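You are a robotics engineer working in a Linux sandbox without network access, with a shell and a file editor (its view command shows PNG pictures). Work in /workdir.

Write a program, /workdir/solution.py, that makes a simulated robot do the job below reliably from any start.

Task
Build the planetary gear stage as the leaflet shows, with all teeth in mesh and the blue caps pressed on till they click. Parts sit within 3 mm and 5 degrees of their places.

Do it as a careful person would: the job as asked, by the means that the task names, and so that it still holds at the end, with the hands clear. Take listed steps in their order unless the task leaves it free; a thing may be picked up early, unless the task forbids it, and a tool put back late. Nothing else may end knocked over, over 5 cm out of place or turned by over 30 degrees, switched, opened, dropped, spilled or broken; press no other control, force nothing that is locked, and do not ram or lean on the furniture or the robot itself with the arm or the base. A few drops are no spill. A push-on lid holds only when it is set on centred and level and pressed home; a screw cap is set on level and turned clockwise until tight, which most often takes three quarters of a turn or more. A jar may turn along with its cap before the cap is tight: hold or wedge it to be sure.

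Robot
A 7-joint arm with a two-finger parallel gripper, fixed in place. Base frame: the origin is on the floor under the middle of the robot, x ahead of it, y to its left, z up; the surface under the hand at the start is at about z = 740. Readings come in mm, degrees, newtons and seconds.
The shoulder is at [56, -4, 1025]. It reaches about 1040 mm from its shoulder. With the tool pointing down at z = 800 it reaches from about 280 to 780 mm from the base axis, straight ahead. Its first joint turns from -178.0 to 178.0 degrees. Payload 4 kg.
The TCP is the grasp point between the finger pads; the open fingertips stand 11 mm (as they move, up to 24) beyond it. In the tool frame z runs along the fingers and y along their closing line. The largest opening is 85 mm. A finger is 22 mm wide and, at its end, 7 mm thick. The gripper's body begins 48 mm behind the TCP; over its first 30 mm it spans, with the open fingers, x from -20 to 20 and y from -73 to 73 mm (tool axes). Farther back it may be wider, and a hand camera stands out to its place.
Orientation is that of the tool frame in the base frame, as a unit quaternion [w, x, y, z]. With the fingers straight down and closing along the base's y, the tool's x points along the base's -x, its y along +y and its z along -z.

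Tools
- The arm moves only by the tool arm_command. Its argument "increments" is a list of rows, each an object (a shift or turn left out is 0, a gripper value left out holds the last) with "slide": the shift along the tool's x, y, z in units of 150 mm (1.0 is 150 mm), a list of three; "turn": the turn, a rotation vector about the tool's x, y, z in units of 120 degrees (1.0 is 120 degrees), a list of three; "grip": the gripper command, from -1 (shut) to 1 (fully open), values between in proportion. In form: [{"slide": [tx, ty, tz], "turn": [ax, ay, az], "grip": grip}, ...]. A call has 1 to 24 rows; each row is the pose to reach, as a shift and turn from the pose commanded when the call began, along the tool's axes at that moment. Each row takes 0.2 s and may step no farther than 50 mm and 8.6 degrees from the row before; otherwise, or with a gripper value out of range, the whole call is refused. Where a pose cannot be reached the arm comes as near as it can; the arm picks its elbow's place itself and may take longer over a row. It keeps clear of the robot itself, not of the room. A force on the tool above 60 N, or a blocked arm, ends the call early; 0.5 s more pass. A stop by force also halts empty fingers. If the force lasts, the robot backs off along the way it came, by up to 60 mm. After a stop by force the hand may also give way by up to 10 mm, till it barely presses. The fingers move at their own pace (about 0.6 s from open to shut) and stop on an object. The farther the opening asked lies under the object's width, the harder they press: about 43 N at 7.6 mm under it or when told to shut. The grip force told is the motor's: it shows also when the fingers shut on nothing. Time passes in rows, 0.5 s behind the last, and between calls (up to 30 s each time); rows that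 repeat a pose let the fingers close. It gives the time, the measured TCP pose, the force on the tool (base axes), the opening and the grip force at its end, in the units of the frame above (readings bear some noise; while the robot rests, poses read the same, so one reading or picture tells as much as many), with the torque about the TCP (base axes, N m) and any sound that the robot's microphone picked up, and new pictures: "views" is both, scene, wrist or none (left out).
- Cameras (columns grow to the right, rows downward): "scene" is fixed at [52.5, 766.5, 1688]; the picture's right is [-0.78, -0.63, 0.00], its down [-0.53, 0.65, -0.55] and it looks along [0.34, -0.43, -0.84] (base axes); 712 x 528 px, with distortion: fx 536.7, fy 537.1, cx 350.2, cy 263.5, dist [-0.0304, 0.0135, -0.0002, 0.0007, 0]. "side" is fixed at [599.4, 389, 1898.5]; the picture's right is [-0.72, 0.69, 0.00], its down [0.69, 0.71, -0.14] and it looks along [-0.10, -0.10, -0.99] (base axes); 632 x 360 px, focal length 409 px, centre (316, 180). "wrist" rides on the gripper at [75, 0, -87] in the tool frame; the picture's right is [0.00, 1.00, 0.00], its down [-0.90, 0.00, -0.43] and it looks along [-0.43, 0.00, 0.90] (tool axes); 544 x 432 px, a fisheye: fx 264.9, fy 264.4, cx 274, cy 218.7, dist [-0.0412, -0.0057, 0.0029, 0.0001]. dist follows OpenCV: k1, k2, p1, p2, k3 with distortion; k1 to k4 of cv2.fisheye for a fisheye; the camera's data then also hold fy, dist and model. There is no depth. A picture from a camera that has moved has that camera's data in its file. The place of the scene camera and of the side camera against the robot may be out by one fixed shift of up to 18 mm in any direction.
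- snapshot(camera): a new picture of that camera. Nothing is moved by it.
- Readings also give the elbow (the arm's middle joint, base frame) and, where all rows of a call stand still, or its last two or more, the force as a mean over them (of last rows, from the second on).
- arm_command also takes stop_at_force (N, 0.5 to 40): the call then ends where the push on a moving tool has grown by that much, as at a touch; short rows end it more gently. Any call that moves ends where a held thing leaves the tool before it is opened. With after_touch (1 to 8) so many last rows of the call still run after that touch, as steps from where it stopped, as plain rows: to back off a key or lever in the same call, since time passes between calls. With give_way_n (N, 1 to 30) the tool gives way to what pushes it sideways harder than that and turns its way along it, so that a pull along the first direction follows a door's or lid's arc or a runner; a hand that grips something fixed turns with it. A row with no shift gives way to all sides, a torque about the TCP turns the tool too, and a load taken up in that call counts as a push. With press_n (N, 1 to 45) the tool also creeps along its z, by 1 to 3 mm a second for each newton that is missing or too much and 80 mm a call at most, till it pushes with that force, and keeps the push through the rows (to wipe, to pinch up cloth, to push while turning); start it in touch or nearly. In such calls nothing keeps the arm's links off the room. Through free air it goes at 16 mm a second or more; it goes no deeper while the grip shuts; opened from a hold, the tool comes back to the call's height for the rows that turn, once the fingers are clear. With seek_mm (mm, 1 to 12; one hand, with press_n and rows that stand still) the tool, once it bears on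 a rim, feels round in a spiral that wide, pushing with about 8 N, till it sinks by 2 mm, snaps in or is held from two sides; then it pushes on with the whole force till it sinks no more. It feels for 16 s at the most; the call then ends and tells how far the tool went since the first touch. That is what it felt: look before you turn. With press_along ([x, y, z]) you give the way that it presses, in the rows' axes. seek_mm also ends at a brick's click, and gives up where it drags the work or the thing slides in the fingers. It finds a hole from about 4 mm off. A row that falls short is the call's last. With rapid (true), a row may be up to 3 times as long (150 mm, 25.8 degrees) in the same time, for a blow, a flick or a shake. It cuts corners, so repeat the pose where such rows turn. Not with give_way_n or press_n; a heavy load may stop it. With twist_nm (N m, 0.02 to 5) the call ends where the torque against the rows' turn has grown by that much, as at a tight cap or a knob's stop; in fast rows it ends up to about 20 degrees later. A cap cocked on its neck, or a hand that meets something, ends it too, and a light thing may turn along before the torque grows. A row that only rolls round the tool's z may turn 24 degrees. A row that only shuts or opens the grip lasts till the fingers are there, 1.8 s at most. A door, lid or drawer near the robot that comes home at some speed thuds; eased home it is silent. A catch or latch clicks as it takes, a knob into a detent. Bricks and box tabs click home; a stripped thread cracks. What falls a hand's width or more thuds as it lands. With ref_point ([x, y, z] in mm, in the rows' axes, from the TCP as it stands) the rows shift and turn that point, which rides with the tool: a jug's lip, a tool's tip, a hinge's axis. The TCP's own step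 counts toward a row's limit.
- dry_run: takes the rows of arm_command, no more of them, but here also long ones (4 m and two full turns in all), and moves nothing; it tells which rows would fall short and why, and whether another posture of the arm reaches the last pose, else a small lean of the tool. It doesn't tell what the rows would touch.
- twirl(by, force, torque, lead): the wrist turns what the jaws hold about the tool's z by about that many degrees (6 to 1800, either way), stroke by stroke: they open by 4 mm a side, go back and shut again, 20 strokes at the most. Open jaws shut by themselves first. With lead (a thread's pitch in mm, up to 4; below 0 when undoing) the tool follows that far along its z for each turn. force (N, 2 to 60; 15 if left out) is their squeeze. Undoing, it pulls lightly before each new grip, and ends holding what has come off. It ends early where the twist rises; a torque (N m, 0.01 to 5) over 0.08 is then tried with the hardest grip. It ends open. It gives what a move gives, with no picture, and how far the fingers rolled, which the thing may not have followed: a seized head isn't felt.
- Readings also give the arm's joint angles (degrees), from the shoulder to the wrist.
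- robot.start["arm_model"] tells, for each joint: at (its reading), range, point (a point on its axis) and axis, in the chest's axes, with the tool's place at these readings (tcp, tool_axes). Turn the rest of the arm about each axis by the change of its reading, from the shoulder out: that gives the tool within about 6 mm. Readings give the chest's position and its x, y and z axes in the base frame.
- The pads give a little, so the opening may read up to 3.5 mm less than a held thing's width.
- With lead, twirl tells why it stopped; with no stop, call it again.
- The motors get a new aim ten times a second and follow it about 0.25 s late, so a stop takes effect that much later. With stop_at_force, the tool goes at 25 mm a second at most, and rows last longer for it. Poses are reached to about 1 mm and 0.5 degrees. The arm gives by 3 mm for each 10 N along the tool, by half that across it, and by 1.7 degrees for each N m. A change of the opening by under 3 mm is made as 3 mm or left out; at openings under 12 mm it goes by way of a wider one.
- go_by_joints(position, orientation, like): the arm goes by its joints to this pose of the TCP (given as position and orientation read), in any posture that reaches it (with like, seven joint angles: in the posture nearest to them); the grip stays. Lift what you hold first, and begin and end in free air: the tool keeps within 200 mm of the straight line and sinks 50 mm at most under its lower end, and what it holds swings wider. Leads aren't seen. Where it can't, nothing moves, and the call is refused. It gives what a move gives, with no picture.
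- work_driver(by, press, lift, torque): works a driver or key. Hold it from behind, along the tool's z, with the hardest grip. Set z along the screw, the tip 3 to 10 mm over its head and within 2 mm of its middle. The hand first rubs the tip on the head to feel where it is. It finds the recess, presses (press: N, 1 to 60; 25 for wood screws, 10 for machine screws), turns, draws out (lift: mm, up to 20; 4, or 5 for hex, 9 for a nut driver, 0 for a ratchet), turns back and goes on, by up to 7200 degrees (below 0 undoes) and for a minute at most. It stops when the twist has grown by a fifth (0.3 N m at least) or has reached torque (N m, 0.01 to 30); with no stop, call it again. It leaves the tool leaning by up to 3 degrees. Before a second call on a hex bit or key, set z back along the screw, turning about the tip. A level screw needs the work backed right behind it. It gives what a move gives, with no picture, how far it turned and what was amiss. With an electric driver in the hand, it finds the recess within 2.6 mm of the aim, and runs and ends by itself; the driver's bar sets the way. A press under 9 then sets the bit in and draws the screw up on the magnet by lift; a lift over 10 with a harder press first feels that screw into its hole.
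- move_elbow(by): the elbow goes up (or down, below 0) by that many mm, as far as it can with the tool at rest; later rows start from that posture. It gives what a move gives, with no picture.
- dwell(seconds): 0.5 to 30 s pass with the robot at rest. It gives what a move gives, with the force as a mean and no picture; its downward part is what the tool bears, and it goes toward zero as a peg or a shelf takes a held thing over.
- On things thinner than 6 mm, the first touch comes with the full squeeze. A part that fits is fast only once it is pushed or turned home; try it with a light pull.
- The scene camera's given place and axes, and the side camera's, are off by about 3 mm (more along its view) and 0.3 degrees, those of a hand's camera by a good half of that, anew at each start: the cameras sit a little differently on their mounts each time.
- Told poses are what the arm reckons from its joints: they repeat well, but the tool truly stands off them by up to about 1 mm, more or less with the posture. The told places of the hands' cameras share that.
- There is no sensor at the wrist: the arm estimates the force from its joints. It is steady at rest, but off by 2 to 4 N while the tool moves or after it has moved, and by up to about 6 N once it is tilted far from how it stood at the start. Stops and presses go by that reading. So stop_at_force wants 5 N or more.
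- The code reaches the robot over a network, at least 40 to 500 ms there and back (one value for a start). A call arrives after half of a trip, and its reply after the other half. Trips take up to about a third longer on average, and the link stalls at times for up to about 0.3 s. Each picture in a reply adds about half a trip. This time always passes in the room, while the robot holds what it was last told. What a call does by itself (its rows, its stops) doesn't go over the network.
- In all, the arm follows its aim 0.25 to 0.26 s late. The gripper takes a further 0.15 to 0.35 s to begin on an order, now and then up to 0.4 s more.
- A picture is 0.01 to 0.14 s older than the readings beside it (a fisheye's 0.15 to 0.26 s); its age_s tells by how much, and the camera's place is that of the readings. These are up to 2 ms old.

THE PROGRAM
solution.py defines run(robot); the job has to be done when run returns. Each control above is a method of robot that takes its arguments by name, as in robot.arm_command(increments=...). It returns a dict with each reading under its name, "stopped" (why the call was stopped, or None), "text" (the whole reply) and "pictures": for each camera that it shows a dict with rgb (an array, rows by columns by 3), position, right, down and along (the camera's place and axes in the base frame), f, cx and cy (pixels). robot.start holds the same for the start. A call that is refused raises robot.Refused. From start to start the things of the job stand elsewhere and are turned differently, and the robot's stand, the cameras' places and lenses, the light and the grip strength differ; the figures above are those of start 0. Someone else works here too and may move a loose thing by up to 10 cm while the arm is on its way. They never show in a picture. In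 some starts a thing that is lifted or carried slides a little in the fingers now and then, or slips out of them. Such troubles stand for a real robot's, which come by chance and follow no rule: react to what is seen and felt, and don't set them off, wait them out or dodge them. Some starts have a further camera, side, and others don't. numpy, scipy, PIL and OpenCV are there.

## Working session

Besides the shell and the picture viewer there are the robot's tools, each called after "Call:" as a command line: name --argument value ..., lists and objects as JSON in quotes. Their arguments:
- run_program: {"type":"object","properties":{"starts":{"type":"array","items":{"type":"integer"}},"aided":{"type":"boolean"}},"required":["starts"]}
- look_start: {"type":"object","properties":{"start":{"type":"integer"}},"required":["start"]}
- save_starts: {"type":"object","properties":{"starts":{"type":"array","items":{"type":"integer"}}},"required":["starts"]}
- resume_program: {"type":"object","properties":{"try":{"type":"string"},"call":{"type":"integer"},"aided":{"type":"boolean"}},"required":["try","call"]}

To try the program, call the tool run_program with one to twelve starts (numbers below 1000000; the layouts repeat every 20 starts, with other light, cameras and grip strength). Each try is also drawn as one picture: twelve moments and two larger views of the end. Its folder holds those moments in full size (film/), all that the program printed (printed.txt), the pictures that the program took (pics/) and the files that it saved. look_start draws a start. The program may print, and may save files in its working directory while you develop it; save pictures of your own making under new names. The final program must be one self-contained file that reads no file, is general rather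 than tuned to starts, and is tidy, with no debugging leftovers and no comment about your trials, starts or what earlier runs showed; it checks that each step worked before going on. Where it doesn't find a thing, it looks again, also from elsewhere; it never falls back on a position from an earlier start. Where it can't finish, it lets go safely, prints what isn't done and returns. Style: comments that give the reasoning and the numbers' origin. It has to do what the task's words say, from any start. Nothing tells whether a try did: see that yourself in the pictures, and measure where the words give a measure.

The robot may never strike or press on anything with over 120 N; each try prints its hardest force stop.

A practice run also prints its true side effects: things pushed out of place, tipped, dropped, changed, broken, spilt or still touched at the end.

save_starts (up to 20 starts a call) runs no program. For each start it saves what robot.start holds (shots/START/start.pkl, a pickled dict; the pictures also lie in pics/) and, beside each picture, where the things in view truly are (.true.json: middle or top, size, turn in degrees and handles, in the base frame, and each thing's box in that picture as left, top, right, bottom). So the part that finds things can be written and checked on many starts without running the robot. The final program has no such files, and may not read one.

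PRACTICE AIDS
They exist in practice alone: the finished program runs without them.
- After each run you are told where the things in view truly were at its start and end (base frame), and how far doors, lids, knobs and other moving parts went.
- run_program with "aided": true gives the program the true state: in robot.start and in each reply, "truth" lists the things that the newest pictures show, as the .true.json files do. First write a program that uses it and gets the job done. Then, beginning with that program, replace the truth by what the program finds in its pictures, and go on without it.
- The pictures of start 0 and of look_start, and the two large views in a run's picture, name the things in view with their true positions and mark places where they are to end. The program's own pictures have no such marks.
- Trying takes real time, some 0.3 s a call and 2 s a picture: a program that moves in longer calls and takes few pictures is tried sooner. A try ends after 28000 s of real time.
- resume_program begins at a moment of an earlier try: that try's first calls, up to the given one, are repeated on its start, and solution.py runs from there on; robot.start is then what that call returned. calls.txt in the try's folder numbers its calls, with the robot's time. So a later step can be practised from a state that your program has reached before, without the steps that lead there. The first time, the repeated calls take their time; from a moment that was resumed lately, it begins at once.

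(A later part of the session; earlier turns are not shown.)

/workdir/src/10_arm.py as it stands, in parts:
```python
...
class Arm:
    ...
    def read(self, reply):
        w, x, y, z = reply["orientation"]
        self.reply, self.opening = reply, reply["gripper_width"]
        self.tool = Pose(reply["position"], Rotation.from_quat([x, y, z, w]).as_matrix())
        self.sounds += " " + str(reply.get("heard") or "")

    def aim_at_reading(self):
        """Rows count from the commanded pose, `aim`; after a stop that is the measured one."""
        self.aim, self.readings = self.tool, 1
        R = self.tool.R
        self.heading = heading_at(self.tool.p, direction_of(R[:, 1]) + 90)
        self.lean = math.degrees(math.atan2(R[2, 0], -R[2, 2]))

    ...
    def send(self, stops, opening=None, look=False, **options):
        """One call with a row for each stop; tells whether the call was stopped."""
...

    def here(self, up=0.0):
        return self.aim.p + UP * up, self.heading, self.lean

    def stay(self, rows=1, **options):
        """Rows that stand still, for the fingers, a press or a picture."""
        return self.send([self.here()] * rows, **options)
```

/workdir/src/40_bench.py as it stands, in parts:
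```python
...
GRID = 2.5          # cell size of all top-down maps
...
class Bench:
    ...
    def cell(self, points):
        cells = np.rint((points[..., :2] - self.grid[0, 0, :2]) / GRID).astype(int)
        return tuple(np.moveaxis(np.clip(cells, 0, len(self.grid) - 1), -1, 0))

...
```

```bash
    return tips - tip_length(grip.width) * R[:, 2]


def resting_lean(axis, lean):
    """The lean at which a part with this axis (tool frame) is set down, and whether it then stands.

    The wrist can turn a part by a quarter turn or so at a time: one that is upside down is laid on its side.
    """
    standing = math.degrees(math.atan2(axis[0], -axis[2]))
    for choice in (standing, wrap(standing + 90), wrap(standing - 90)):
        if LEANS[0] - 2 <= choice <= LEANS[1] + 2:
            return choice, choice == standing
    return lean, False


class Handler(Scout):
    """Takes parts and sets them down."""

    def stands(self, part):
        return part.pose.tilt < 1 and abs(part.pose.p[2] - self.carrier.pose.p[2]) < 3

    def span(self, part, grip):
        """The opening with which the fingers go round a part."""
        return (2 * part.shape.radius if part.pose.tilt > 135 else grip.width) + 2 * SPARE

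    def best_grasp(self, part, grips, leans):
        """The grasp in reach that leaves the most room round the hand and needs the least turning, or None."""
        pose, axis, bearing = part.pose, part.pose.R[:, 2], bearing_of(part.pose.p)
        options = []
        for grip in grips:
            headings = np.arange(0, 360, 10) + (bearing if self.stands(part) else direction_of(axis))
            if grip.phase is not None and self.stands(part):
                headings = pose.yaw + grip.phase + np.arange(0, 359, part.shape.period)
            for heading, lean, side in itertools.product(headings, leans, (1, -1) if grip.aside else (1,)):
                grasp, R = Grasp(grip, heading_at(pose.p, heading), lean, side), hand_axes(heading, lean)
                p = grasp_point(part, pose, grasp)
                # The pads must close square to the axis; on a boss above a wider disc they cannot slant either.
                on_boss = grip.width < 2 * part.shape.radius and grip.station < part.shape.level + 3
                if (abs(R[:, 1] @ axis) < 0.15 and (abs(R[:, 0] @ axis) < 0.7 or not on_boss)
                        and reachable(p, heading, lean) and reachable(p + UP * 70, heading, lean)):
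                    final, stands = resting_lean(R.T @ axis, lean)
                    cost = (abs(grasp.heading - bearing) / 60 + (abs(lean) + 2 * abs(final)) / 15
                            + (lean ** 2 + final ** 2) / 1000 + 15 * (not stands) + 20 * abs(R[:, 1] @ axis)
                            + 15 * (pose.tilt > 135 and final == lean)
                            + 10 * sum(abs(wrap(heading - bad, 180)) < 25 for bad in part.bad_headings))
                    options.append((cost, grasp, p, R))
        room_at, best, least = self.bench.room_gauge(part), None, np.inf
        for cost, grasp, p, R in sorted(options, key=lambda option: option[0]):
            if cost < least:
                room = room_at(hand_points(round(self.span(part, grasp.grip))) @ R.T + p)
                cost += max(0, 12 - room) + 20 * max(0, 1 - room)
                if cost < least:
                    best, least = grasp, cost
                    note = room  # DEV
        best and log("  grasp", part.kind, f"range {apart(pose.p, SHOULDER):.0f} tilt {pose.tilt:.0f} room {note:.1f} turn {best.heading - bearing:.0f} lean {best.lean}", best.grip[:2])  # DEV
        return best

    def see_standing(self, part, views, reach, turn):
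        """Measures a part that is thought to stand on the mat."""
        seen = Part(part.kind, upright(raised(part.pose.p, self.carrier.pose.p[2]), part.pose.yaw))
        others = [other for other in self.bench.parts if other is not part and apart(other.pose.p, part.pose.p) < 120]
        support = search(views[-1], [seen], reach, turn, others)
        share = refine(views, [seen], (3, 3, 0.8 * (len(views) > 1), 0, 0, 5), others)
        log("  see", seen.pose.p - part.pose.p, wrap(seen.pose.yaw - part.pose.yaw), support, share)  # DEV
        keep(views[-1], "pick", [seen])  # DEV
        if support < SEEN:
            part.lost = True
            raise Mishap(f"the {part.kind} is not where it was")
        part.pose = seen.pose

    def take(self, part, grips, leans):
        """Closes the fingers on a part; tells whether it is in reach with these grips and leans."""
        arm, grasp, standing = self.arm, self.best_grasp(part, grips, leans), self.stands(part)
        if grasp and standing:
            views = [self.look_from(raised(part.pose.p, self.LOOK_Z), opening=self.span(part, grasp.grip))]
            self.see_standing(part, views, 7, 180)
            grasp = self.best_grasp(part, grips, leans)
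        if grasp is None:
            return False
        stop = lambda up=0.0: (grasp_point(part, part.pose, grasp) + UP * up, grasp.heading, grasp.lean)
        self.travel(*stop(), opening=self.span(part, grasp.grip))
        if standing:
            arm.go(stop(part.shape.height - grasp.grip.station + 8), look=True)
            self.see_standing(part, views + [self.view()], 2.5, 4)
        blocked = arm.feel(stop(), 8) and arm.feel(stop(), 8) and arm.tool.p[2] > stop()[0][2] + 2.5
        if not blocked:
            arm.stay(opening=0)
        # The opening reads up to 3.5 mm under the width; a part that lies askew may offer another width.
        slack = 2.5 if standing and grasp.grip.phase is None else 7
        if blocked or not grasp.grip.width - slack - 1.5 < arm.opening < grasp.grip.width + slack:
            arm.stay(opening=self.span(part, grasp.grip))
            part.bad_headings.append(grasp.heading)
            part.lost = not standing
            raise Mishap(f"the fingers did not get the {part.kind}")
        self.held, self.in_hand, arm.held_width = part, arm.tool.inverse() @ part.pose, arm.opening
        self.bench.parts.remove(part)
        # The pads have centred the part and set it square.
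        axis = self.in_hand.R[:, 2]
        self.in_hand = turning(self.in_hand.p, np.degrees(np.cross(axis, axis * [1, 0, 1]))) @ self.in_hand
        log("  in hand", self.in_hand.p, arm.opening, arm.reply["gripper_force"])  # DEV
        self.in_hand.p[1] = -grasp.side * grasp.grip.aside
        return True

    def let_go(self, spare=SPARE):
        """Opens the fingers; the part is then taken to be where they had it."""
        arm, part = self.arm, self.held
        part.pose = arm.tool @ self.in_hand
        self.bench.parts.append(part)
        self.held = arm.held_width = None
        arm.stay(opening=min(85, arm.opening + 1 + 2 * spare))

    def carry_point(self, p, heading, lean):
        """Where the TCP is when the held part's foot is at p."""
        return p - hand_axes(heading, lean) @ self.in_hand.p

    def free_spot(self, lean, stands):
        """The stop at which the held part rests on open mat nearby, where the hand can take it again in any way."""
        arm, part, room_at = self.arm, self.held, self.bench.room_gauge()
        body, options = self.body(arm.opening + 2 * SPARE), []
        wanted = max(part.shape.radius, part.shape.height) + (45 if stands else 75)
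        for distance, bearing in itertools.product(range(400, 641, 20), np.arange(-60, 121, 2.5)):
            spot = polar(distance, bearing, self.carrier.pose.p[2])
            cost = max(0, wanted - room_at(spot[None])) + apart(spot, arm.tool.p) / 25
            # A part that still lies is laid across the line from the robot: the hand leans best in that way.
            options += [(cost + abs(bearing + turn - arm.heading) / 100, spot, bearing + turn)
                        for turn in ((0, 90, -90) if stands else (90, -90))]
        for _, spot, heading in sorted(options, key=lambda option: option[0]):
            R = hand_axes(heading, lean)
            points = self.in_hand.place(part.shape.body) @ R.T
            p = spot - raised(R @ self.in_hand.place(part.shape.middle), points[:, 2].min())
            if reachable(p, heading, lean) and reachable(p + UP * 70, heading, lean) and room_at(body @ R.T + p) > 10:
                return p, heading, lean
        raise GiveUp("there is no room on the mat")

    def set_down(self):
        """Puts the held part on the mat, upright if the wrist can turn it so."""
        arm, part = self.arm, self.held
        if apart(arm.tool.p, self.carrier.pose.p) < 130:
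            # It may be threaded on a pin, and caught there: then it is left, and not dragged up with the carrier.
            clear = arm.here(max(3, BENCH_Z + 100 - (arm.tool @ self.in_hand).p[2]))
            if arm.feel(clear, 15) and arm.feel(clear, 10):
                self.let_go(2)
                part.lost = True
                raise Mishap(f"the {part.kind} is caught")
        lean, stands = resting_lean(self.in_hand.R[:, 2], arm.lean)
        p, heading, lean = self.free_spot(lean, stands)
        log("  SET DOWN", part.kind, p, f"turn {heading - bearing_of(p):.0f} lean {lean:.0f}", stands)  # DEV
        self.travel(p, heading, lean)
        for _ in range(2):      # a stop well above the mat may be no more than the force reading's drift
            if not arm.feel((p - UP * 4, arm.heading, lean), 6) or arm.tool.p[2] < p[2] + 3:
                break
        self.let_go()
        part.pose = upright(raised(part.pose.p if stands else part.middle, self.carrier.pose.p[2]), part.pose.yaw)
        part.lost, part.bad_headings = not stands, []

    def fetch(self, part):
        """Brings a part that is too far out, lies, or fell onto something, to stand on open mat."""
        tables = (SIDE_GRIPS,) if 45 <= part.pose.tilt <= 135 else (LOW_GRIPS,) if self.stands(part) else (LOW_GRIPS, FIT_GRIPS)
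        leans = range(0, 44, 3) if self.stands(part) else range(LEANS[0], LEANS[1] + 1, 5)
        if not self.take(part, {table[part.kind] for table in tables}, leans):
            raise GiveUp(f"a {part.kind} lies out of reach")
        self.set_down()

    def free_hand(self):
        """After a mishap: sets down what the fingers still hold, or notes where it left them."""
        arm, part = self.arm, self.held
        if part is None:
            return
        arm.held_width = None
        arm.stay(4, opening=0)
        if arm.opening > 5:
            arm.held_width = arm.opening
            self.set_down()
        else:
            place = raised((arm.tool @ self.in_hand).p, BENCH_Z)
            part.pose, part.lost = upright(place + UP * self.bench.heights()[self.bench.cell(place)]), True
            self.bench.parts.append(part)
            self.held = None
E
cat > src/70_job.py <<'E'


# ------------------------------------------------------------------------------------------ the job

# The leaflet's steps.  pin: which of the carrier's four, or None for its middle.  seat: the height of
# the part's foot above the bench when it is home.  entry: the height at which it first meets the stack.
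Step = collections.namedtuple("Step", "kind pin seat entry")
STEPS = [Step("bearing", None, 14, 20), Step("sun", None, 14, 25),
         *[Step("bush", pin, 20, 66) for pin in range(4)], *[Step("planet", pin, 26, 66) for pin in range(4)],
         Step("ring", None, 26, 66), Step("plate", None, 51, 89), *[Step("cap", pin, 57, 66) for pin in range(4)],
         Step("bearing", None, 63, 89), Step("hub", None, 74, 89), Step("star", None, 91, 103)]
KEYED = ("planet", "ring", "plate", "star")     # these go home only at the right turn
HOME = 3.5          # a part that catches stops at least 6 mm above its seat; one that is home, within 2 mm
ATTEMPTS = 14       # for each step; standing a fallen part up takes up to three of them


class Builder(Handler):
    """Fits the parts."""

    def fitted(self, kind):
        return [part for part in self.stack if part.kind == kind]

    def pin_angle(self, pin):
        return self.carrier.pose.yaw + 90 * pin

    def seat(self, step):
        """The pose in which the part of this step sits, with its teeth in the gaps of those already there."""
        p = self.carrier.pose.place(UP * step.seat + (0 if step.pin is None else PINS[step.pin]))
        yaw = self.carrier.pose.yaw
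        if step.kind == "planet":
            # With a sun tooth pointing at the pin, a planet's gap points back; from there they roll as 12 to 16.
            angle = self.pin_angle(step.pin)
            yaw = angle + 180 + 180 / 16 - wrap(self.fitted("sun")[0].pose.yaw - angle, 30) * 12 / 16
        elif step.kind == "ring":
            # Each planet's outer tooth asks for a gap of the ring; they roll as 16 to 44.
            gaps = np.array([self.pin_angle(pin) + wrap(planet.pose.yaw - self.pin_angle(pin), 22.5) * 16 / 44
                             for pin, planet in enumerate(self.fitted("planet"))])
            yaw = gaps[0] + np.mean(wrap(gaps - gaps[0], 360 / 44))
        elif step.kind == "star":
            yaw = self.fitted("hub")[0].pose.yaw + 30       # a jaw stands between two arms
        return upright(p, yaw)

    def approaches(self, part, step, sides=(1, -1), leans=(0, 2, 4, 6, 8)):
        """The grasps in which the hand can bring the part to its seat, the best first."""
        seat, grip = self.seat(step), FIT_GRIPS[step.kind]
        if step.pin is not None:        # the camera outside, where the sun's shaft hides nothing
            headings = self.pin_angle(step.pin) + np.array([0, 10, -10, 20, -20, 35, -35, 180])
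        elif step.kind == "star":
            headings = seat.yaw + grip.phase + np.arange(0, 360, 60)
        else:                           # the fingers between the pins
            headings = self.carrier.pose.yaw + 45 + np.arange(0, 360, 90)
        options = []
        for (rank, heading), lean, side in itertools.product(enumerate(headings), leans, sides):
            grasp = Grasp(grip, heading, lean, side)
            p = grasp_point(part, seat, grasp)
            slack = part.shape.period / 2 if step.kind in ("planet", "ring") else 0     # for turning into mesh
            if all(reachable(p + UP * up, heading + turn, lean) for up in (0, 115 - step.seat) for turn in (-slack, slack)):
                turn = heading_at(p, heading) - bearing_of(p)
                options.append((lean + (abs(turn) / 90 if step.pin is None else rank / 2),
                                grasp._replace(heading=heading_at(p, heading))))
        return [grasp for _, grasp in sorted(options, key=lambda option: option[0])]

    def see_held(self, view):
        """Measures the part in the fingers.  One that has slid or sagged is set down, to be taken anew."""
        part, tool = self.held, view.tool
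        # Only the ring, held at one side, sags: by 1.5 degrees when all is well.
        sags = np.sign(self.in_hand.p[1]) * np.array([1.5, 5, 9]) if part.kind == "ring" else [0]
        tried = []
        for slide, sag in itertools.product(range(0, 15, 2), sags):
            guess = Part(part.kind, tool @ Pose(UP * slide) @ turning(UP * 18, [sag, 0, 0]) @ self.in_hand)
            tried.append((search(view, [guess], 0.8, 4) - 0.01 * slide, slide, abs(sag), guess))
        support, slide, sag, seen = max(tried, key=lambda entry: entry[0])
        give = 1.5 * bool(sag)
        share = refine([view], [seen], (1, 1, 1, give, give, 3))
        measured = tool.inverse() @ seen.pose
        log("  held", measured.p - self.in_hand.p, spin_of(measured.R @ self.in_hand.R.T), slide, sag, support, share, np.array([t[0] for t in tried[:8]]), nearest_truth(self.arm, seen))  # DEV
        keep(view, "held", [seen], self.stack, extra=dict(in_hand=(self.in_hand.p.copy(), self.in_hand.R)))  # DEV
        if slide > 2 or sag > 2:
            raise Mishap(f"the {part.kind} has slid in the fingers")
        part.pose = tool @ self.in_hand
        if support > 0.25:      # its height is known better from how it was taken
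            part.pose = upright(raised(seen.pose.p, part.pose.p[2]), seen.pose.yaw)
            self.in_hand = tool.inverse() @ part.pose

    def insert(self, step):
        """Brings the held part to its seat, presses it home and lets go."""
        arm, part = self.arm, self.held
        grasps = self.approaches(part, step, [-1 if self.in_hand.p[1] > 20 else 1], [round(arm.lean / 2) * 2])
        if not grasps:
            raise Mishap("the seat is out of reach in this grasp")
        _, heading, lean, _ = grasps[0]

        def over_seat(up, turn=0.0):
            seat = self.seat(step)
            if step.kind in KEYED:
                turn += wrap(seat.yaw - (Pose(seat.p, hand_axes(heading, lean)) @ self.in_hand).yaw, part.shape.period)
            return self.carry_point(seat.p + UP * up, heading + turn, lean), heading + turn, lean

        def height():
            return arm.tool.p[2] - over_seat(0)[0][2]

        entry = step.entry - step.seat
        self.travel(*over_seat(entry + 9))
        if arm.feel(over_seat(entry + 9), 12, look=True) and height() > entry + 12:
            raise Mishap(f"the {part.kind} touched something on its way")
        # One picture shows both part and stack, so the arm's own error drops out.
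        view = self.view()
        self.see_held(view)
        if not self.see_stack(view, [part]):
            self.find_carrier()
            raise Mishap("the carrier was not where it had been")
        arm.sounds = ""
        arm.feel(over_seat(entry + 4), 10)
        for _ in range(3):
            arm.feel(over_seat(-3), 10)
            if height() > HOME and step.kind in KEYED and height() < entry - 4:
                # It is on its pin and rests tooth on tooth: turned to and fro by half a tooth, it drops in.
                sway = part.shape.period / 4 if step.kind != "plate" else 6
                arm.send([(raised(p, arm.aim.p[2]), *rest) for p, *rest in
                          (over_seat(0, sway * math.sin(k * math.pi / 8)) for k in range(1, 17))], press_n=8)
            if height() > HOME:
                arm.stay(6, press_n=25 if step.kind == "cap" else 14, seek_mm=3)
            if height() <= HOME:
                break
        if height() <= HOME:
            arm.stay(5, press_n=32 if step.kind == "cap" else 20)
        log("  pressed", arm.tool.p - over_seat(0)[0], arm.sounds.split())  # DEV
        if height() > HOME:
            raise Mishap(f"the {part.kind} stopped {height():.0f} mm above its seat")
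        self.let_go(2 if step.kind == "ring" else 3)
        part.pose = upright(self.seat(step).p, part.pose.yaw)

    def press_cap(self, step):
        """With the shut fingertips, harder than a cap's sides can be held; push fits take 30 N at the most."""
        arm, seat = self.arm, self.seat(step)
        _, heading, lean, _ = self.approaches(Part("cap", seat), step)[0]
        p = seat.p + UP * SHAPES["cap"].height - tip_length(0) * hand_axes(heading, lean)[:, 2]
        self.travel(p, heading, lean, opening=0)
        arm.feel((p - UP * 3, heading, lean), 10)
        arm.stay(8, press_n=38)
        log("  PRESS CAP", arm.tool.p - p, arm.sounds.split())  # DEV
        return "snap" in arm.sounds or abs(arm.tool.p[2] - p[2]) < 1.5

    def sits(self, part, step, rise=HOME):
        seat = self.seat(step)
        return (not part.lost and apart(part.pose.p, seat.p) < 2.5 and -HOME < part.pose.p[2] - seat.p[2] < rise
                and part.pose.tilt < 150 / part.shape.radius)       # 2.6 mm at its rim

    def inspect(self, new=None):
        """An overhead look at the stack; measures the newest part, and the turn of the gears that show."""
        view, extra = self.overlook(), [new] if new else []
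        before = self.carrier.pose
        if not self.see_stack(view, extra):
            self.find_carrier()
            view = self.overlook()
            self.see_stack(view, extra)
        if new:
            new.pose = self.carrier.pose @ before.inverse() @ new.pose
            was = new.pose  # DEV
            support = search(view, [new], 1.5, 180, self.stack)
            share = refine([view], [new], (1, 1, 1.5, 1, 1, 4), self.stack)
            log("  inspect", new.pose.p - was.p, new.pose.tilt, wrap(new.pose.yaw - was.yaw), support, share)  # DEV
            new.lost = support < 0.4
        for gear in self.fitted("sun") + self.fitted("planet") if not self.fitted("plate") else ():
            p = gear.pose.p
            search(view, [gear], 0.1, 180, self.stack + extra)
            refine([view], [gear], (1, 1, 0, 0, 0, 4), self.stack + extra)
            gear.pose = upright(p, gear.pose.yaw)
        keep(view, "inspect", self.stack + extra)  # DEV
        return view, self.carrier.pose

    def next_part(self, kind):
        """A part that has fallen comes first, as it may lie in the way; else the one nearest to the carrier."""
        loose = [part for part in self.bench.parts if part.kind == kind and part not in self.stack]
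        if not loose:
            loose = [Part(kind, upright(polar(450, bearing_of(self.carrier.pose.p), BENCH_Z)), lost=True)]
            self.bench.parts += loose
        return min(loose, key=lambda part: (self.stands(part) and not part.lost, apart(part.pose.p, self.carrier.pose.p)))

    def advance(self, step):
        """Does what the step needs next; tells whether it is done."""
        part, seat = self.next_part(step.kind), self.seat(step)
        if part.lost:
            self.find(part, seat.p + np.outer(np.arange(0, step.entry - step.seat + 4, 2), UP))
            if self.sits(part, step, 10 if step.kind == "cap" else HOME):      # it fell into its place
                if step.kind == "cap" and not self.press_cap(step):
                    part.lost = True
                    raise Mishap("the cap did not go home")
                part.pose = upright(self.seat(step).p, part.pose.yaw)
                self.stack.append(part)
                self.last_sight = self.inspect()
                return True
            if apart(part.pose.p, self.carrier.pose.p) < 130:
                self.fetch(part)
                self.last_sight = self.inspect()
                return False
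        grasps = self.approaches(part, step)
        if not grasps:
            raise GiveUp("the carrier is out of reach")
        if not (self.stands(part) and self.take(part, [grasps[0].grip], [grasps[0].lean])):
            self.fetch(part)
            return False
        self.insert(step)
        if step.kind == "cap" and "snap" not in self.arm.sounds and not self.press_cap(step):
            part.lost = True
            raise Mishap("the cap did not click")
        sight = self.inspect(part)
        if not self.sits(part, step):
            part.lost = True
            raise Mishap(f"the {part.kind} is not seen in its seat")
        part.pose = upright(self.seat(step).p, part.pose.yaw)
        self.stack.append(part)
        self.last_sight = sight
        return True

    def prepare(self):
        if not self.stack:
            self.survey()
        self.calibrate()
        self.last_sight = self.inspect()
        return True

    def persist(self, action):
        """Repeats an action through mishaps till it reports that it is done."""
        for _ in range(ATTEMPTS):
            try:
                self.free_hand()
                if action():
                    return
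            except (Mishap, self.arm.robot.Refused) as mishap:
                print(f"  {mishap}")
                log("  MISHAP", mishap, self.arm.reply["stopped"], self.arm.reply["clock"])  # DEV
        raise GiveUp("too many attempts")

    def withdraw(self):
        """Leaves nothing in the fingers and the hand well above the bench."""
        self.persist(lambda: self.travel(polar(450, bearing_of(self.arm.tool.p), 960), bearing_of(self.arm.tool.p), 0) or True)


def run(robot):
    builder, left = Builder(robot), list(STEPS)
    left = left[:LIMIT]  # DEV
    try:
        builder.persist(builder.prepare)
        while left:
            log("==", left[0].kind, left[0].pin, builder.arm.reply["clock"])  # DEV
            builder.persist(lambda: builder.advance(left[0]))
            left.pop(0)
        print("The gear stage is built.")
    except GiveUp as reason:
        print(f"Stopped because {reason}. Not fitted: {', '.join(step.kind for step in left)}.")
    try:
        builder.withdraw()
    except GiveUp as reason:
        print(f"The hand could not be brought clear: {reason}.")
E
rm src/50_job.py
cat > src/90_dev.py <<'E'


import pickle, re, traceback, time, random
np.set_printoptions(precision=2, suppress=True, linewidth=200)
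KEPT = []
LOG = open('log.txt', 'w')
LIMIT = 19
DROPS = 0.0
NAMES={'planet carrier':'carrier','sealed bearing':'bearing','sun gear':'sun','bronze planet bush':'bush','planet gear':'planet','ring gear':'ring','carrier plate':'plate','coupling hub':'hub','red coupling star':'star','blue pin cap':'cap'}
def log(*a):
    print(*[round(float(x), 2) if isinstance(x, (float, np.floating)) else x for x in a], file=LOG, flush=True)
def truth(arm):
    t = arm.reply.get("truth") or []
    t = t["things"] if isinstance(t, dict) else t
    return [(NAMES[u["name"]], np.array(u["centre"]), u["tilt"], u["yaw"]) for u in t if u["name"] in NAMES]
def nearest_truth(arm, part):
    t = min((u for u in truth(arm) if u[0] == part.kind), key=lambda u: np.linalg.norm(u[1] - part.middle), default=None)
    return f"TRUE off {part.middle - t[1]} tilt {t[2]}" if t else ""
def trace(arm, p, options):
    if "press_n" in options or arm.reply["stopped"] or np.linalg.norm(arm.tool.p - p) > 5 or arm.reply.get("heard"):
        log("    call", ",".join(k[:4] + str(v) for k, v in options.items()), arm.tool.p - p, np.array(arm.reply["force"]), (arm.reply["stopped"] or "")[11:48], arm.reply.get("heard") or "")
def keep(view, tag, parts, others=(), extra=None):
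    f = lambda L: [(p.kind, p.pose.p.copy(), p.pose.R.copy()) for p in L]
    KEPT.append(dict(tag=tag, png=cv2.imencode(".png", view.rgb.astype(np.uint8))[1], camera=(view.camera.p, view.camera.R), extra=extra,
                     tool=(view.tool.p, view.tool.R), opening=view.opening, focus=view.focus, middle=view.middle, lens=view.lens, parts=f(parts), others=f(others)))
real_run = run
def run(robot):
    t0 = time.process_time()
    try:
        real_run(robot)
    except Exception:
        print(traceback.format_exc())
    log("cpu", time.process_time() - t0)
    pickle.dump(KEPT, open("kept.pkl", "wb"))
E
sed -i 's/^def trace(\*a): pass/def trace(*a): pass\ndef truth(*a): return []\ndef nearest_truth(*a): return ""\nLIMIT=19/' dev.py
cat src/*.py > solution.py; python -m py_compile solution.py; wc solution.py; python -m pyflakes solution.py 2>&1 | head
```

```text
 1619 10800 89202 solution.py
python3.13: No module named pyflakes
```

Call:
run_program --starts '[7,11]' --aided true

```text
start 7: the program ran to its end; ended at 561 s after 162 calls; force stops 0; side effects: none; picture: runs/015_start7/film.png
truly, at the start (base frame, mm): planet carrier middle [602.0, 421.0, 773.0], turned -33.0 degrees; sealed bearing middle [728.0, -3.0, 745.0], turned -95.0 degrees; sealed bearing middle [379.0, 292.0, 745.0], turned -141.0 degrees; sun gear middle [723.0, 101.0, 778.0], turned -135.0 degrees; bronze planet bush middle [860.0, 183.0, 755.0], turned -98.0 degrees; planet gear middle [473.0, 349.0, 752.0], turned 119.0 degrees; bronze planet bush middle [698.0, 155.0, 755.0], turned -145.0 degrees; planet gear middle [401.0, 725.0, 752.0], turned 167.0 degrees; bronze planet bush middle [469.0, 231.0, 755.0], turned -103.0 degrees; planet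 gear middle [155.0, 574.0, 752.0], turned 52.0 degrees; bronze planet bush middle [656.0, 103.0, 755.0], turned 58.0 degrees; planet gear middle [200.0, 643.0, 752.0], turned -86.0 degrees; ring gear middle [464.0, 573.0, 748.0], turned 86.0 degrees; carrier plate middle [330.0, 438.0, 749.0], turned 75.0 degrees; coupling hub middle [575.0, 129.0, 754.0], turned -19.0 degrees; red coupling star middle [809.0, 308.0, 746.0], turned -109.0 degrees
truly, at the end (base frame, mm): planet carrier middle [602.0, 421.0, 773.0], turned -33.0 degrees; sealed bearing middle [728.0, -3.0, 745.0], turned -95.0 degrees; sealed bearing middle [466.0, 443.0, 745.0], turned 174.0 degrees; sun gear middle [723.0, 101.0, 778.0], turned -135.0 degrees; bronze planet bush middle [860.0, 183.0, 755.0], turned -98.0 degrees; planet gear middle [473.0, 349.0, 752.0], turned 119.0 degrees; bronze planet bush middle [698.0, 155.0, 755.0], turned -145.0 degrees; planet gear middle [401.0, 725.0, 752.0], turned 167.0 degrees; bronze planet bush middle [469.0, 231.0, 755.0], turned -103.0 degrees; planet gear middle [155.0, 574.0, 752.0], turned 52.0 degrees; bronze planet bush middle [656.0, 103.0, 755.0], turned 58.0 degrees; planet gear middle [200.0, 643.0, 752.0], turned -86.0 degrees; ring gear middle [464.0, 573.0, 748.0], turned 86.0 degrees; carrier plate middle [330.0, 438.0, 749.0], turned 75.0 degrees; coupling hub middle [575.0, 129.0, 754.0], turned -19.0 degrees; red coupling star middle [809.0, 308.0, 746.0], turned -109.0 degrees
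solution.py:883: RuntimeWarning: overflow encountered in multiply
  gap = cv2.distanceTransform(np.uint8(~obstacles), cv2.DIST_L2, 3)[self.cell(tracks)] * GRID - radius
  the arm did not get there
  the arm did not get there
  the arm did not get there
  the arm did not get there
  the arm did not get there
  the arm did not get there
  the arm did not get there
Stopped because too many attempts. Not fitted: bearing, sun, bush, bush, bush, bush, planet, planet, planet, planet, ring, plate, cap, cap, cap, cap, bearing, hub, star.

start 11: the program ran to its end; ended at 571 s after 168 calls; force stops 0; side effects: none; picture: runs/015_start11/film.png
truly, at the start (base frame, mm): planet carrier middle [488.0, 307.0, 773.0], turned 147.0 degrees; sealed bearing middle [433.0, 178.0, 745.0], turned -8.0 degrees; sealed bearing middle [609.0, 378.0, 745.0], turned 67.0 degrees; sun gear middle [527.0, 109.0, 778.0], turned -5.0 degrees; bronze planet bush middle [595.0, 191.0, 755.0], turned -49.0 degrees; planet gear middle [251.0, 493.0, 752.0], turned 114.0 degrees; bronze planet bush middle [840.0, 64.0, 755.0], turned -14.0 degrees; planet gear middle [333.0, 429.0, 752.0], turned -15.0 degrees; bronze planet bush middle [381.0, 234.0, 755.0], turned 43.0 degrees; planet gear middle [319.0, 597.0, 752.0], turned 174.0 degrees; bronze planet bush middle [749.0, 81.0, 755.0], turned -82.0 degrees; planet gear middle [218.0, 707.0, 752.0], turned -172.0 degrees; ring gear middle [414.0, 518.0, 748.0], turned -44.0 degrees; carrier plate middle [269.0, 334.0, 749.0], turned -151.0 degrees; coupling hub middle [564.0, 473.0, 754.0], turned -134.0 degrees; red coupling star middle [727.0, 180.0, 746.0], turned 24.0 degrees
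truly, at the end (base frame, mm): planet carrier middle [488.0, 307.0, 773.0], turned 147.0 degrees; sealed bearing middle [466.0, 168.0, 745.0], turned -51.0 degrees; sealed bearing middle [578.0, 46.0, 745.0], turned 11.0 degrees; sun gear middle [527.0, 109.0, 778.0], turned -5.0 degrees; bronze planet bush middle [595.0, 191.0, 755.0], turned -49.0 degrees; planet gear middle [251.0, 493.0, 752.0], turned 114.0 degrees; bronze planet bush middle [840.0, 64.0, 755.0], turned -14.0 degrees; planet gear middle [333.0, 429.0, 752.0], turned -15.0 degrees; bronze planet bush middle [381.0, 234.0, 755.0], turned 43.0 degrees; planet gear middle [319.0, 597.0, 752.0], turned 174.0 degrees; bronze planet bush middle [749.0, 81.0, 755.0], turned -82.0 degrees; planet gear middle [218.0, 707.0, 752.0], turned -172.0 degrees; ring gear middle [414.0, 518.0, 748.0], turned -44.0 degrees; carrier plate middle [269.0, 334.0, 749.0], turned -151.0 degrees; coupling hub middle [564.0, 473.0, 754.0], turned -134.0 degrees; red coupling star middle [727.0, 180.0, 746.0], turned 24.0 degrees
solution.py:883: RuntimeWarning: overflow encountered in multiply
  gap = cv2.distanceTransform(np.uint8(~obstacles), cv2.DIST_L2, 3)[self.cell(tracks)] * GRID - radius
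  the arm did not get there
  the part slipped
  the arm did not get there
  the arm did not get there
  the arm did not get there
  the arm did not get there
  the arm did not get there
  the arm did not get there
Stopped because too many attempts. Not fitted: bearing, sun, bush, bush, bush, bush, planet, planet, planet, planet, ring, plate, cap, cap, cap, cap, bearing, hub, star.
```

```bash
cd /workdir; head -24 runs/015_start7/log.txt | cut -c1-220; echo; head -40 runs/015_start11/log.txt | cut -c1-220; grep -n "^2[3-9]\|^3[0-3]" runs/015_start7/calls.txt | cut -c1-200; sed -n 870,885p solution.py | head -3; wc -l src/*
```

```text
detect 9 bearing:1.00 bush:0.98 plate:0.96 bush:0.95 planet:0.94 carrier:0.94 bush:0.94 planet:0.93 bush:0.92 star:0.92 cap:0.92 planet:0.92 hub:0.91 cap:0.89 planet:0.88 cap:0.88 bearing:0.87 sun:0.87 cap:0.86 ring:0.78
  carrier [ 0.95 -0.68  0.  ] 0.91
calib 0.89 [ 0.39 -0.82] [ 73.95  -0.57 -86.91] [0.03 0.11 0.07] [601.81 421.2  740.15] -32.89
  stack [ 0.22 -0.32 -0.  ] -0.03 0.91
== bearing None 111.4
  grasp bearing range 432 tilt 0 room 37.2 turn 0 lean 0 (35, 6.5)
  see [0.41 0.53 0.15] -0.01 0.99 1.0
  grasp bearing range 433 tilt 0 room 37.2 turn 0 lean 0 (35, 6.5)
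  see [-0.05  0.11 -0.39] -0.03 0.94 0.99
  in hand [ 0.02  0.01 29.85] 34.8 31.7
  held [-0.18 -0.04 -0.14] [-0.   -0.   -0.03] 0 0 0.9 0.83 [ 0.9   0.86  0.12 -0.14 -0.05 -0.06 -0.05 -0.06] TRUE off [-0.52 -0.4  -0.1 ] tilt 0
  stack [-0.14  0.24  0.  ] -0.01 0.85
    call pres20 [-0.26  0.38  2.41] [-6.9 -4.8 19.3]  
  pressed [-0.26  0.38 -0.59] []
    call  [  0.14  -0.6  -13.99] [0.7 0.7 0.6]  
  MISHAP the arm did not get there None 141.8
  grasp bearing range 686 tilt 0 room 1.8 turn -18 lean 0 (35, 6.5)
  in hand [-0.19  0.08 29.75] 34.1 32.0
  SET DOWN bearing [592.32 277.11 769.9 ] turn 0 lean 0 True
    call stop6 [-0.22 -0.41  3.9 ] [0.6 1.5 0.1] row 22: the force on the tool changed 
  grasp bearing range 600 tilt 0 room 33.4 turn 0 lean 0 (35, 6.5)
  see [-0.07  0.09 -0.  ] -0.0 1.0 1.0
  grasp bearing range 600 tilt 0 room 33.3 turn 0 lean 0 (35, 6.5)
  see [ 0.08 -0.09 -0.39] 0.1 0.99 1.0

detect 10 bearing:0.99 bush:0.99 bush:0.98 star:0.98 bearing:0.98 bush:0.95 plate:0.95 hub:0.94 cap:0.90 sun:0.89 planet:0.87 bush:0.86 carrier:0.85 planet:0.85 planet:0.84 planet:0.83 cap:0.80 cap:0.79 cap:0.78 ring:0.6
  carrier [0.51 1.43 0.  ] 0.84
calib 0.86 [ 1.72 -0.16] [ 75.25   0.99 -85.03] [-0.15 -0.   -0.  ] [488.32 306.99 740.66] -33.53
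  stack [ 0.36 -0.33 -0.  ] 0.05 0.91
== bearing None 105.4
  grasp bearing range 665 tilt 0 room 33.6 turn 0 lean 0 (35, 6.5)
  see [0.91 0.92 0.66] 0.01 0.92 0.85
  grasp bearing range 666 tilt 0 room 34.5 turn 0 lean 0 (35, 6.5)
  see [-0.09  0.39 -0.55] -0.05 1.0 0.86
  in hand [-0.51 -0.78 29.6 ] 34.8 32.0
  held [-0.06  0.27 -0.47] [ 0.   -0.    0.01] 0 0 0.88 0.8 [ 0.88  0.77  0.22 -0.04  0.04  0.   -0.03 -0.08] TRUE off [-0.21  0.07  0.67] tilt 0
  stack [-0.08 -0.06  0.  ] 0.0 0.79
    call pres20 [0.4  0.13 1.65] [-5.  -4.2 19.9]  
  pressed [ 0.4   0.13 -1.35] []
    call  [ 62.78  42.88 -76.87] [ 0.1  0.7 -1.3] row 2: the held thing left the tool;  
  MISHAP the arm did not get there stopped in row 2: the held thing left the tool; the commanded pose is now the measured one 131.2
  grasp bearing range 527 tilt 0 room 1.8 turn -16 lean 0 (35, 6.5)
  in hand [-0.06 -0.04 28.84] 34.8 31.6
  SET DOWN bearing [578.15  45.33 769.5 ] turn -0 lean -0 True
    call  [ 0.15 -0.23  0.56] [-0.2  0.5  0.6] row 10: the held thing left the tool; 
  MISHAP the part slipped stopped in row 10: the held thing left the tool; the commanded pose is now the measured one 163.1
    finalist [577.86  41.07 745.42] 0 0.97 901.6
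    finalist [577.85  41.05 745.41] 0 0.97 901.6
    finalist [577.89  41.1  745.42] 0 0.97 901.6
    finalist [577.9   41.04 745.41] 1 0.97 901.6
    finalist [577.8   41.07 745.42] 1 0.97 901.6
    finalist [577.69  41.   745.48] 3 0.97 901.6
    finalist [577.03  40.98 754.99] 47 0.3 1007.1
    finalist [577.    36.78 755.48] 71 0.17 760.3
  FIND bearing [577.44  41.25 745.5 ] 20.67 -> [577.89  41.1  745.42] 0 0.97 TRUE off [ 0.89 -0.9   0.42] tilt 0
  grasp bearing range 520 tilt 0 room 23.7 turn 0 lean 0 (35, 6.5)
  see [-0.1  0.1 -0. ] -0.05 0.94 0.97
  grasp bearing range 519 tilt 0 room 23.6 turn 0 lean 0 (35, 6.5)
  see [0.01 0.53 0.09] -0.02 1.0 0.94
  in hand [-0.21 -0.61 29.85] 34.4 31.5
  held [0.   0.27 0.35] [ 0.    0.   -0.03] 0 0 0.86 0.81 [ 0.86  0.85  0.51 -0.22 -0.06 -0.02 -0.04 -0.03] TRUE off [-0.06 -0.3   0.5 ] tilt 0
  stack [0.16 0.23 0.  ] 0.0 0.8
    call pres20 [0.39 0.08 1.79] [-3.9 -4.5 19.6]  
  pressed [ 0.39  0.08 -1.21] []
    call  [ 60.81  42.36 -43.47] [0.2 0.5 0.7] row 3: the held thing left the tool;  
23:23 121.0 s arm_command
24:24 122.9 s arm_command
25:25 126.9 s arm_command
26:26 132.2 s arm_command
27:27 133.8 s arm_command
28:28 135.6 s arm_command
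29:29 137.3 s arm_command
30:30 139.2 s arm_command
31:31 141.8 s arm_command
32:32 151.6 s arm_command
33:33 156.8 s arm_command
                near = points[np.linalg.norm(points - part.middle, axis=1) < part.shape.radius + part.shape.height + 60]
                least = part.shape.distance(part.pose.local(near)).min(initial=least)
            return least
  246 src/10_arm.py
  194 src/20_shapes.py
  214 src/30_view.py
  261 src/40_bench.py
  202 src/50_scout.py
  213 src/60_hand.py
  255 src/70_job.py
   34 src/90_dev.py
 1619 total
```

```bash
cd /workdir; sed -n 70,122p src_v1/10_arm.py; grep -n "call\|MISHAP" runs/015_start7/log.txt | head -20; grep -n "call\|MISHAP" runs/015_start11/log.txt | head -30 | cut -c1-150
```

```text
        self.aim_p, self.aim_R, self.samples = self.p.copy(), self.R.copy(), 1
        heading = math.degrees(math.atan2(self.R[0, 1], -self.R[1, 1]))
        self.heading = bearing_of(self.p) + wrap(heading - bearing_of(self.p))
        self.lean = math.degrees(math.atan2(self.R[2, 0], -self.R[2, 2]))

    def raise_elbow(self, position):
        self.heading, self.lean = bearing_of(position), 0.0
        x, y, z, w = Rotation.from_matrix(hand_axes(self.heading)).as_quat()
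        self.read(self.robot.go_by_joints(position=[float(v) for v in position], orientation=[w, x, y, z],
                                          like=[self.heading, 20, 0, 90, 0, 70, 0]))
        self.aim_p, self.aim_R, self.samples = np.array(position, float), hand_axes(self.heading), 6

    def send(self, poses, opening=None, **options):
        rows = []
        for p, R in poses:
            rows.append({"slide": (self.aim_R.T @ (p - self.aim_p) / 150).tolist(),
                         "turn": (spin_of(self.aim_R.T @ R) / 120).tolist()})
            if opening is not None:
                rows[-1]["grip"] = grip_value(opening)
        reply = self.read(self.robot.arm_command(increments=rows, **options))
        p, R = poses[-1]
        if reply["stopped"] or np.linalg.norm(self.p - p) > 5 or "press_n" in options:
            self.reset_aim()
        else:
            self.samples = min(self.samples + 1, 8)
            self.aim_p = p + (self.p - p) / self.samples
            self.aim_R = spin(spin_of(self.R @ R.T) / self.samples) @ R
        return reply

    def path(self, stops, step=44.0):
        poses, last = [], np.array([range_of(self.aim_p), bearing_of(self.aim_p), self.aim_p[2], self.heading, self.lean])
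        for p, heading, lean in stops:
            goal = np.array([range_of(p), bearing_of(p), p[2], heading, lean])
            d = goal - last
            length = math.sqrt(d[0] ** 2 + (math.radians(d[1]) * max(goal[0], last[0])) ** 2 + d[2] ** 2)
            count = max(1, math.ceil(max(length / step, math.hypot(d[3], d[4]) / 7.5)))
            for i in range(1, count + 1):
                v = last + d * i / count
                poses.append((polar(*v[:3]), hand_axes(*v[3:])))
            last = goal
        return poses

    def go(self, *stops, opening=None, look=False):
        poses = self.path(stops)
        self.heading, self.lean = stops[-1][1:]
        if look:
            poses += poses[-1:] * 2
        while poses:
            now, poses = poses[:22], poses[22:]
            reply = self.send(now, opening, **({"views": "wrist"} if look and not poses else {}))
            if reply["stopped"]:
                break
        return reply
13:    call pres20 [-0.26  0.38  2.41] [-6.9 -4.8 19.3]  
15:    call  [  0.14  -0.6  -13.99] [0.7 0.7 0.6]  
16:  MISHAP the arm did not get there None 141.8
20:    call stop6 [-0.22 -0.41  3.9 ] [0.6 1.5 0.1] row 22: the force on the tool changed 
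28:    call pres20 [-0.    0.05  2.82] [-5.1 -5.3 20.1]  
30:    call  [  0.34  -0.41 -13.59] [0.6 0.2 0. ]  
31:  MISHAP the arm did not get there None 208.9
35:    call stop6 [ 0.29 -0.23  3.9 ] [0.2 0.2 1.6] row 22: the force on the tool changed 
43:    call pres20 [0.44 0.27 3.06] [-5.8 -3.9 20.1]  
45:    call  [ -0.47  -1.54 -13.79] [-0.3  1.1  0.8]  
46:  MISHAP the arm did not get there None 272.0
50:    call stop6 [1.02 0.07 3.8 ] [-0.3  1.1  0.7] row 22: the force on the tool changed 
58:    call pres20 [0.16 0.24 2.93] [-5.9 -3.3 19.3]  
60:    call  [ 58.93  45.94 -67.39] [ 1.8  1.2 -0.1] row 2: the held thing left the tool;  
61:  MISHAP the arm did not get there stopped in row 2: the held thing left the tool; the commanded pose is now the measured one 333.5
65:    call stop6 [-0.13 -0.22  3.6 ] [1.4 0.4 1.2] row 22: the force on the tool changed 
73:    call pres20 [0.14 0.6  2.31] [-5.  -3.9 19.1]  
75:    call  [ -0.24  -0.33 -13.69] [1.6 1.6 1. ]  
76:  MISHAP the arm did not get there None 397.9
80:    call stop6 [-0.03  0.33  3.9 ] [1.3 0.1 1.6] row 22: the force on the tool changed 
13:    call pres20 [0.4  0.13 1.65] [-5.  -4.2 19.9]  
15:    call  [ 62.78  42.88 -76.87] [ 0.1  0.7 -1.3] row 2: the held thing left the tool;  
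16:  MISHAP the arm did not get there stopped in row 2: the held thing left the tool; the commanded pose is now the measured one 131.2
20:    call  [ 0.15 -0.23  0.56] [-0.2  0.5  0.6] row 10: the held thing left the tool; 
21:  MISHAP the part slipped stopped in row 10: the held thing left the tool; the commanded pose is now the measured one 163.1
38:    call pres20 [0.39 0.08 1.79] [-3.9 -4.5 19.6]  
40:    call  [ 60.81  42.36 -43.47] [0.2 0.5 0.7] row 3: the held thing left the tool;  
41:  MISHAP the arm did not get there stopped in row 3: the held thing left the tool; the commanded pose is now the measured one 213.4
45:    call stop6 [0.29 0.36 2.9 ] [ 0.1  2.4 -0.1] row 22: the force on the tool changed 
53:    call pres20 [0.3  0.3  2.33] [-6.9 -3.2 20.2]  
55:    call  [ -0.66  -0.03 -10.67] [-1.6  1.6  0.1]  
56:  MISHAP the arm did not get there None 279.6
60:    call stop6 [-0.56 -0.3   3.9 ] [-1.7  0.7  0.8] row 22: the force on the tool changed 
68:    call pres20 [0.28 0.65 1.49] [-6.2 -3.7 20.3]  
70:    call  [ -0.8   -0.86 -12.37] [-1.7  1.2 -1. ]  
71:  MISHAP the arm did not get there None 342.9
75:    call stop6 [-0.15  0.3   4.  ] [-1.  -0.4 -0.5] row 22: the force on the tool changed 
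83:    call pres20 [0.36 0.44 1.79] [-6.2 -2.8 20.3]  
85:    call  [ -0.46  -0.07 -11.17] [-0.3  2.7 -3. ]  
86:  MISHAP the arm did not get there None 406.3
90:    call stop6 [-0.09  0.22  4.1 ] [-1.   1.3 -0.6] row 22: the force on the tool changed 
98:    call pres20 [ 0.42 -0.04  1.71] [-5.1 -1.7 19.4]  
100:    call  [ 61.06  41.48 -43.47] [0.6 2.5 0.1] row 3: the held thing left the tool;  
101:  MISHAP the arm did not get there stopped in row 3: the held thing left the tool; the commanded pose is now the measured one 469.0
105:    call stop6 [0.08 0.19 3.7 ] [ 0.7 -0.8 -0.1] row 22: the force on the tool changed 
113:    call pres20 [0.35 0.45 1.77] [-4.  -2.2 20.7]  
115:    call  [ 56.48  39.59 -42.07] [-0.5  1.2 -1.2] row 3: the held thing left the tool;  
116:  MISHAP the arm did not get there stopped in row 3: the held thing left the tool; the commanded pose is now the measured one 531.6
120:    call stop6 [-0.31 -0.02  3.8 ] [-0.5  1.8 -1.7] row 22: the force on the tool changed 
```

```bash
cd /workdir; cp solution.py /tmp/full.py; cat > solution.py <<'E'
def run(robot):
    def show(n, r): print(n, r["clock"], r["position"], r["force"], r["gripper_width"], r["stopped"], "|", [l for l in r["text"].split("\n") if ":" not in l[:18]][:3])
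    show("start", robot.start)
    show("press", robot.arm_command(increments=[{}]*5, press_n=20))
    show("stay", robot.arm_command(increments=[{}]))
    show("open", robot.arm_command(increments=[{"grip": -0.015}]))
    show("stay", robot.arm_command(increments=[{}]))
    show("up20", robot.arm_command(increments=[{"slide": [0, 0, -20/150]}]))
    show("up20", robot.arm_command(increments=[{"slide": [0, 0, -20/150]}]))
E
```

```text
(no output)
```

Call:
resume_program --try "015_start7" --call 28

```text
start 7: the program ran to its end; ended at 143 s after 6 calls; force stops 0; side effects: none; picture: runs/016_start7/film.png
truly, at the start (base frame, mm): planet carrier middle [602.0, 421.0, 773.0], turned -33.0 degrees; sealed bearing middle [728.0, -3.0, 745.0], turned -95.0 degrees; sealed bearing middle [379.0, 292.0, 745.0], turned -141.0 degrees; sun gear middle [723.0, 101.0, 778.0], turned -135.0 degrees; bronze planet bush middle [860.0, 183.0, 755.0], turned -98.0 degrees; planet gear middle [473.0, 349.0, 752.0], turned 119.0 degrees; bronze planet bush middle [698.0, 155.0, 755.0], turned -145.0 degrees; planet gear middle [401.0, 725.0, 752.0], turned 167.0 degrees; bronze planet bush middle [469.0, 231.0, 755.0], turned -103.0 degrees; planet gear middle [155.0, 574.0, 752.0], turned 52.0 degrees; bronze planet bush middle [656.0, 103.0, 755.0], turned 58.0 degrees; planet gear middle [200.0, 643.0, 752.0], turned -86.0 degrees; ring gear middle [464.0, 573.0, 748.0], turned 86.0 degrees; carrier plate middle [330.0, 438.0, 749.0], turned 75.0 degrees; coupling hub middle [575.0, 129.0, 754.0], turned -19.0 degrees; red coupling star middle [809.0, 308.0, 746.0], turned -109.0 degrees
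truly, at the end (base frame, mm): planet carrier middle [602.0, 421.0, 773.0], turned -33.0 degrees; sealed bearing middle [728.0, -3.0, 745.0], turned -95.0 degrees; sealed bearing middle [602.0, 421.0, 760.0], turned -171.0 degrees; sun gear middle [723.0, 101.0, 778.0], turned -135.0 degrees; bronze planet bush middle [860.0, 183.0, 755.0], turned -98.0 degrees; planet gear middle [473.0, 349.0, 752.0], turned 119.0 degrees; bronze planet bush middle [698.0, 155.0, 755.0], turned -145.0 degrees; planet gear middle [401.0, 725.0, 752.0], turned 167.0 degrees; bronze planet bush middle [469.0, 231.0, 755.0], turned -103.0 degrees; planet gear middle [155.0, 574.0, 752.0], turned 52.0 degrees; bronze planet bush middle [656.0, 103.0, 755.0], turned 58.0 degrees; planet gear middle [200.0, 643.0, 752.0], turned -86.0 degrees; ring gear middle [464.0, 573.0, 748.0], turned 86.0 degrees; carrier plate middle [330.0, 438.0, 749.0], turned 75.0 degrees; coupling hub middle [575.0, 129.0, 754.0], turned -19.0 degrees; red coupling star middle [809.0, 308.0, 746.0], turned -109.0 degrees
start 135.6 [601.7, 421.5, 783.8] [-0.9, 0.1, 3.5] 34.8 None | ["joints allow a turn about the tool's z of: [160.0, -210.0]"]
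press 137.3 [601.9, 421.5, 783.5] [-6.9, -4.8, 19.3] 34.8 None | ["joints allow a turn about the tool's z of: [160.0, -220.0]"]
stay 138.3 [601.9, 421.5, 783.5] [-6.9, -4.8, 19.1] 34.8 None | ["joints allow a turn about the tool's z of: [160.0, -220.0]"]
open 140.1 [601.9, 421.8, 782.9] [0.4, 0.7, 0.9] 41.6 None | ["joints allow a turn about the tool's z of: [160.0, -210.0]"]
stay 141.0 [601.9, 421.8, 783.1] [0.5, 0.8, 1.0] 41.6 None | ["joints allow a turn about the tool's z of: [160.0, -210.0]"]
up20 142.0 [601.6, 421.3, 788.6] [0.9, 1.5, 0.3] 41.6 None | ["joints allow a turn about the tool's z of: [160.0, -210.0]"]
up20 143.0 [601.9, 421.7, 808.7] [1.7, 0.6, 0.2] 41.6 None | ["joints allow a turn about the tool's z of: [160.0, -210.0]"]
```

```bash
cd /workdir; cat > sub.py <<'E'
def sub(f,a,b):
    f='/workdir/src/'+f
    s=open(f).read(); assert s.count(a)==1,(f,a,s.count(a)); open(f,'w').write(s.replace(a,b))
E
python - <<'E'
from sub import sub
sub('10_arm.py','''    def here(self, up=0.0):''','''    def back_off(self):
        """Straight up from a released part; a press leaves the commanded pose up to 15 mm under the measured one."""
        for _ in range(3):
            stopped = self.send([self.here(20), self.here(40)])
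            self.aim_at_reading()
            if not stopped:
                break

    def here(self, up=0.0):''')
sub('40_bench.py','''cv2.distanceTransform(np.uint8(~obstacles), cv2.DIST_L2, 3)[self.cell(tracks)] * GRID - radius''','''cv2.distanceTransform(np.uint8(~obstacles), cv2.DIST_L2, 3)[self.cell(tracks)].clip(0, 200) * GRID - radius''')
sub('60_hand.py','''        arm.stay(opening=min(85, arm.opening + 1 + 2 * spare))
''','''        arm.stay(opening=min(85, arm.opening + 1 + 2 * spare))
        arm.back_off()
''')
sub('70_job.py','''        return "snap" in arm.sounds or abs(arm.tool.p[2] - p[2]) < 1.5''','''        home = "snap" in arm.sounds or abs(arm.tool.p[2] - p[2]) < 1.5
        arm.back_off()
        return home''')
E
cat src/*.py > solution.py
```

```text
(no output)
```

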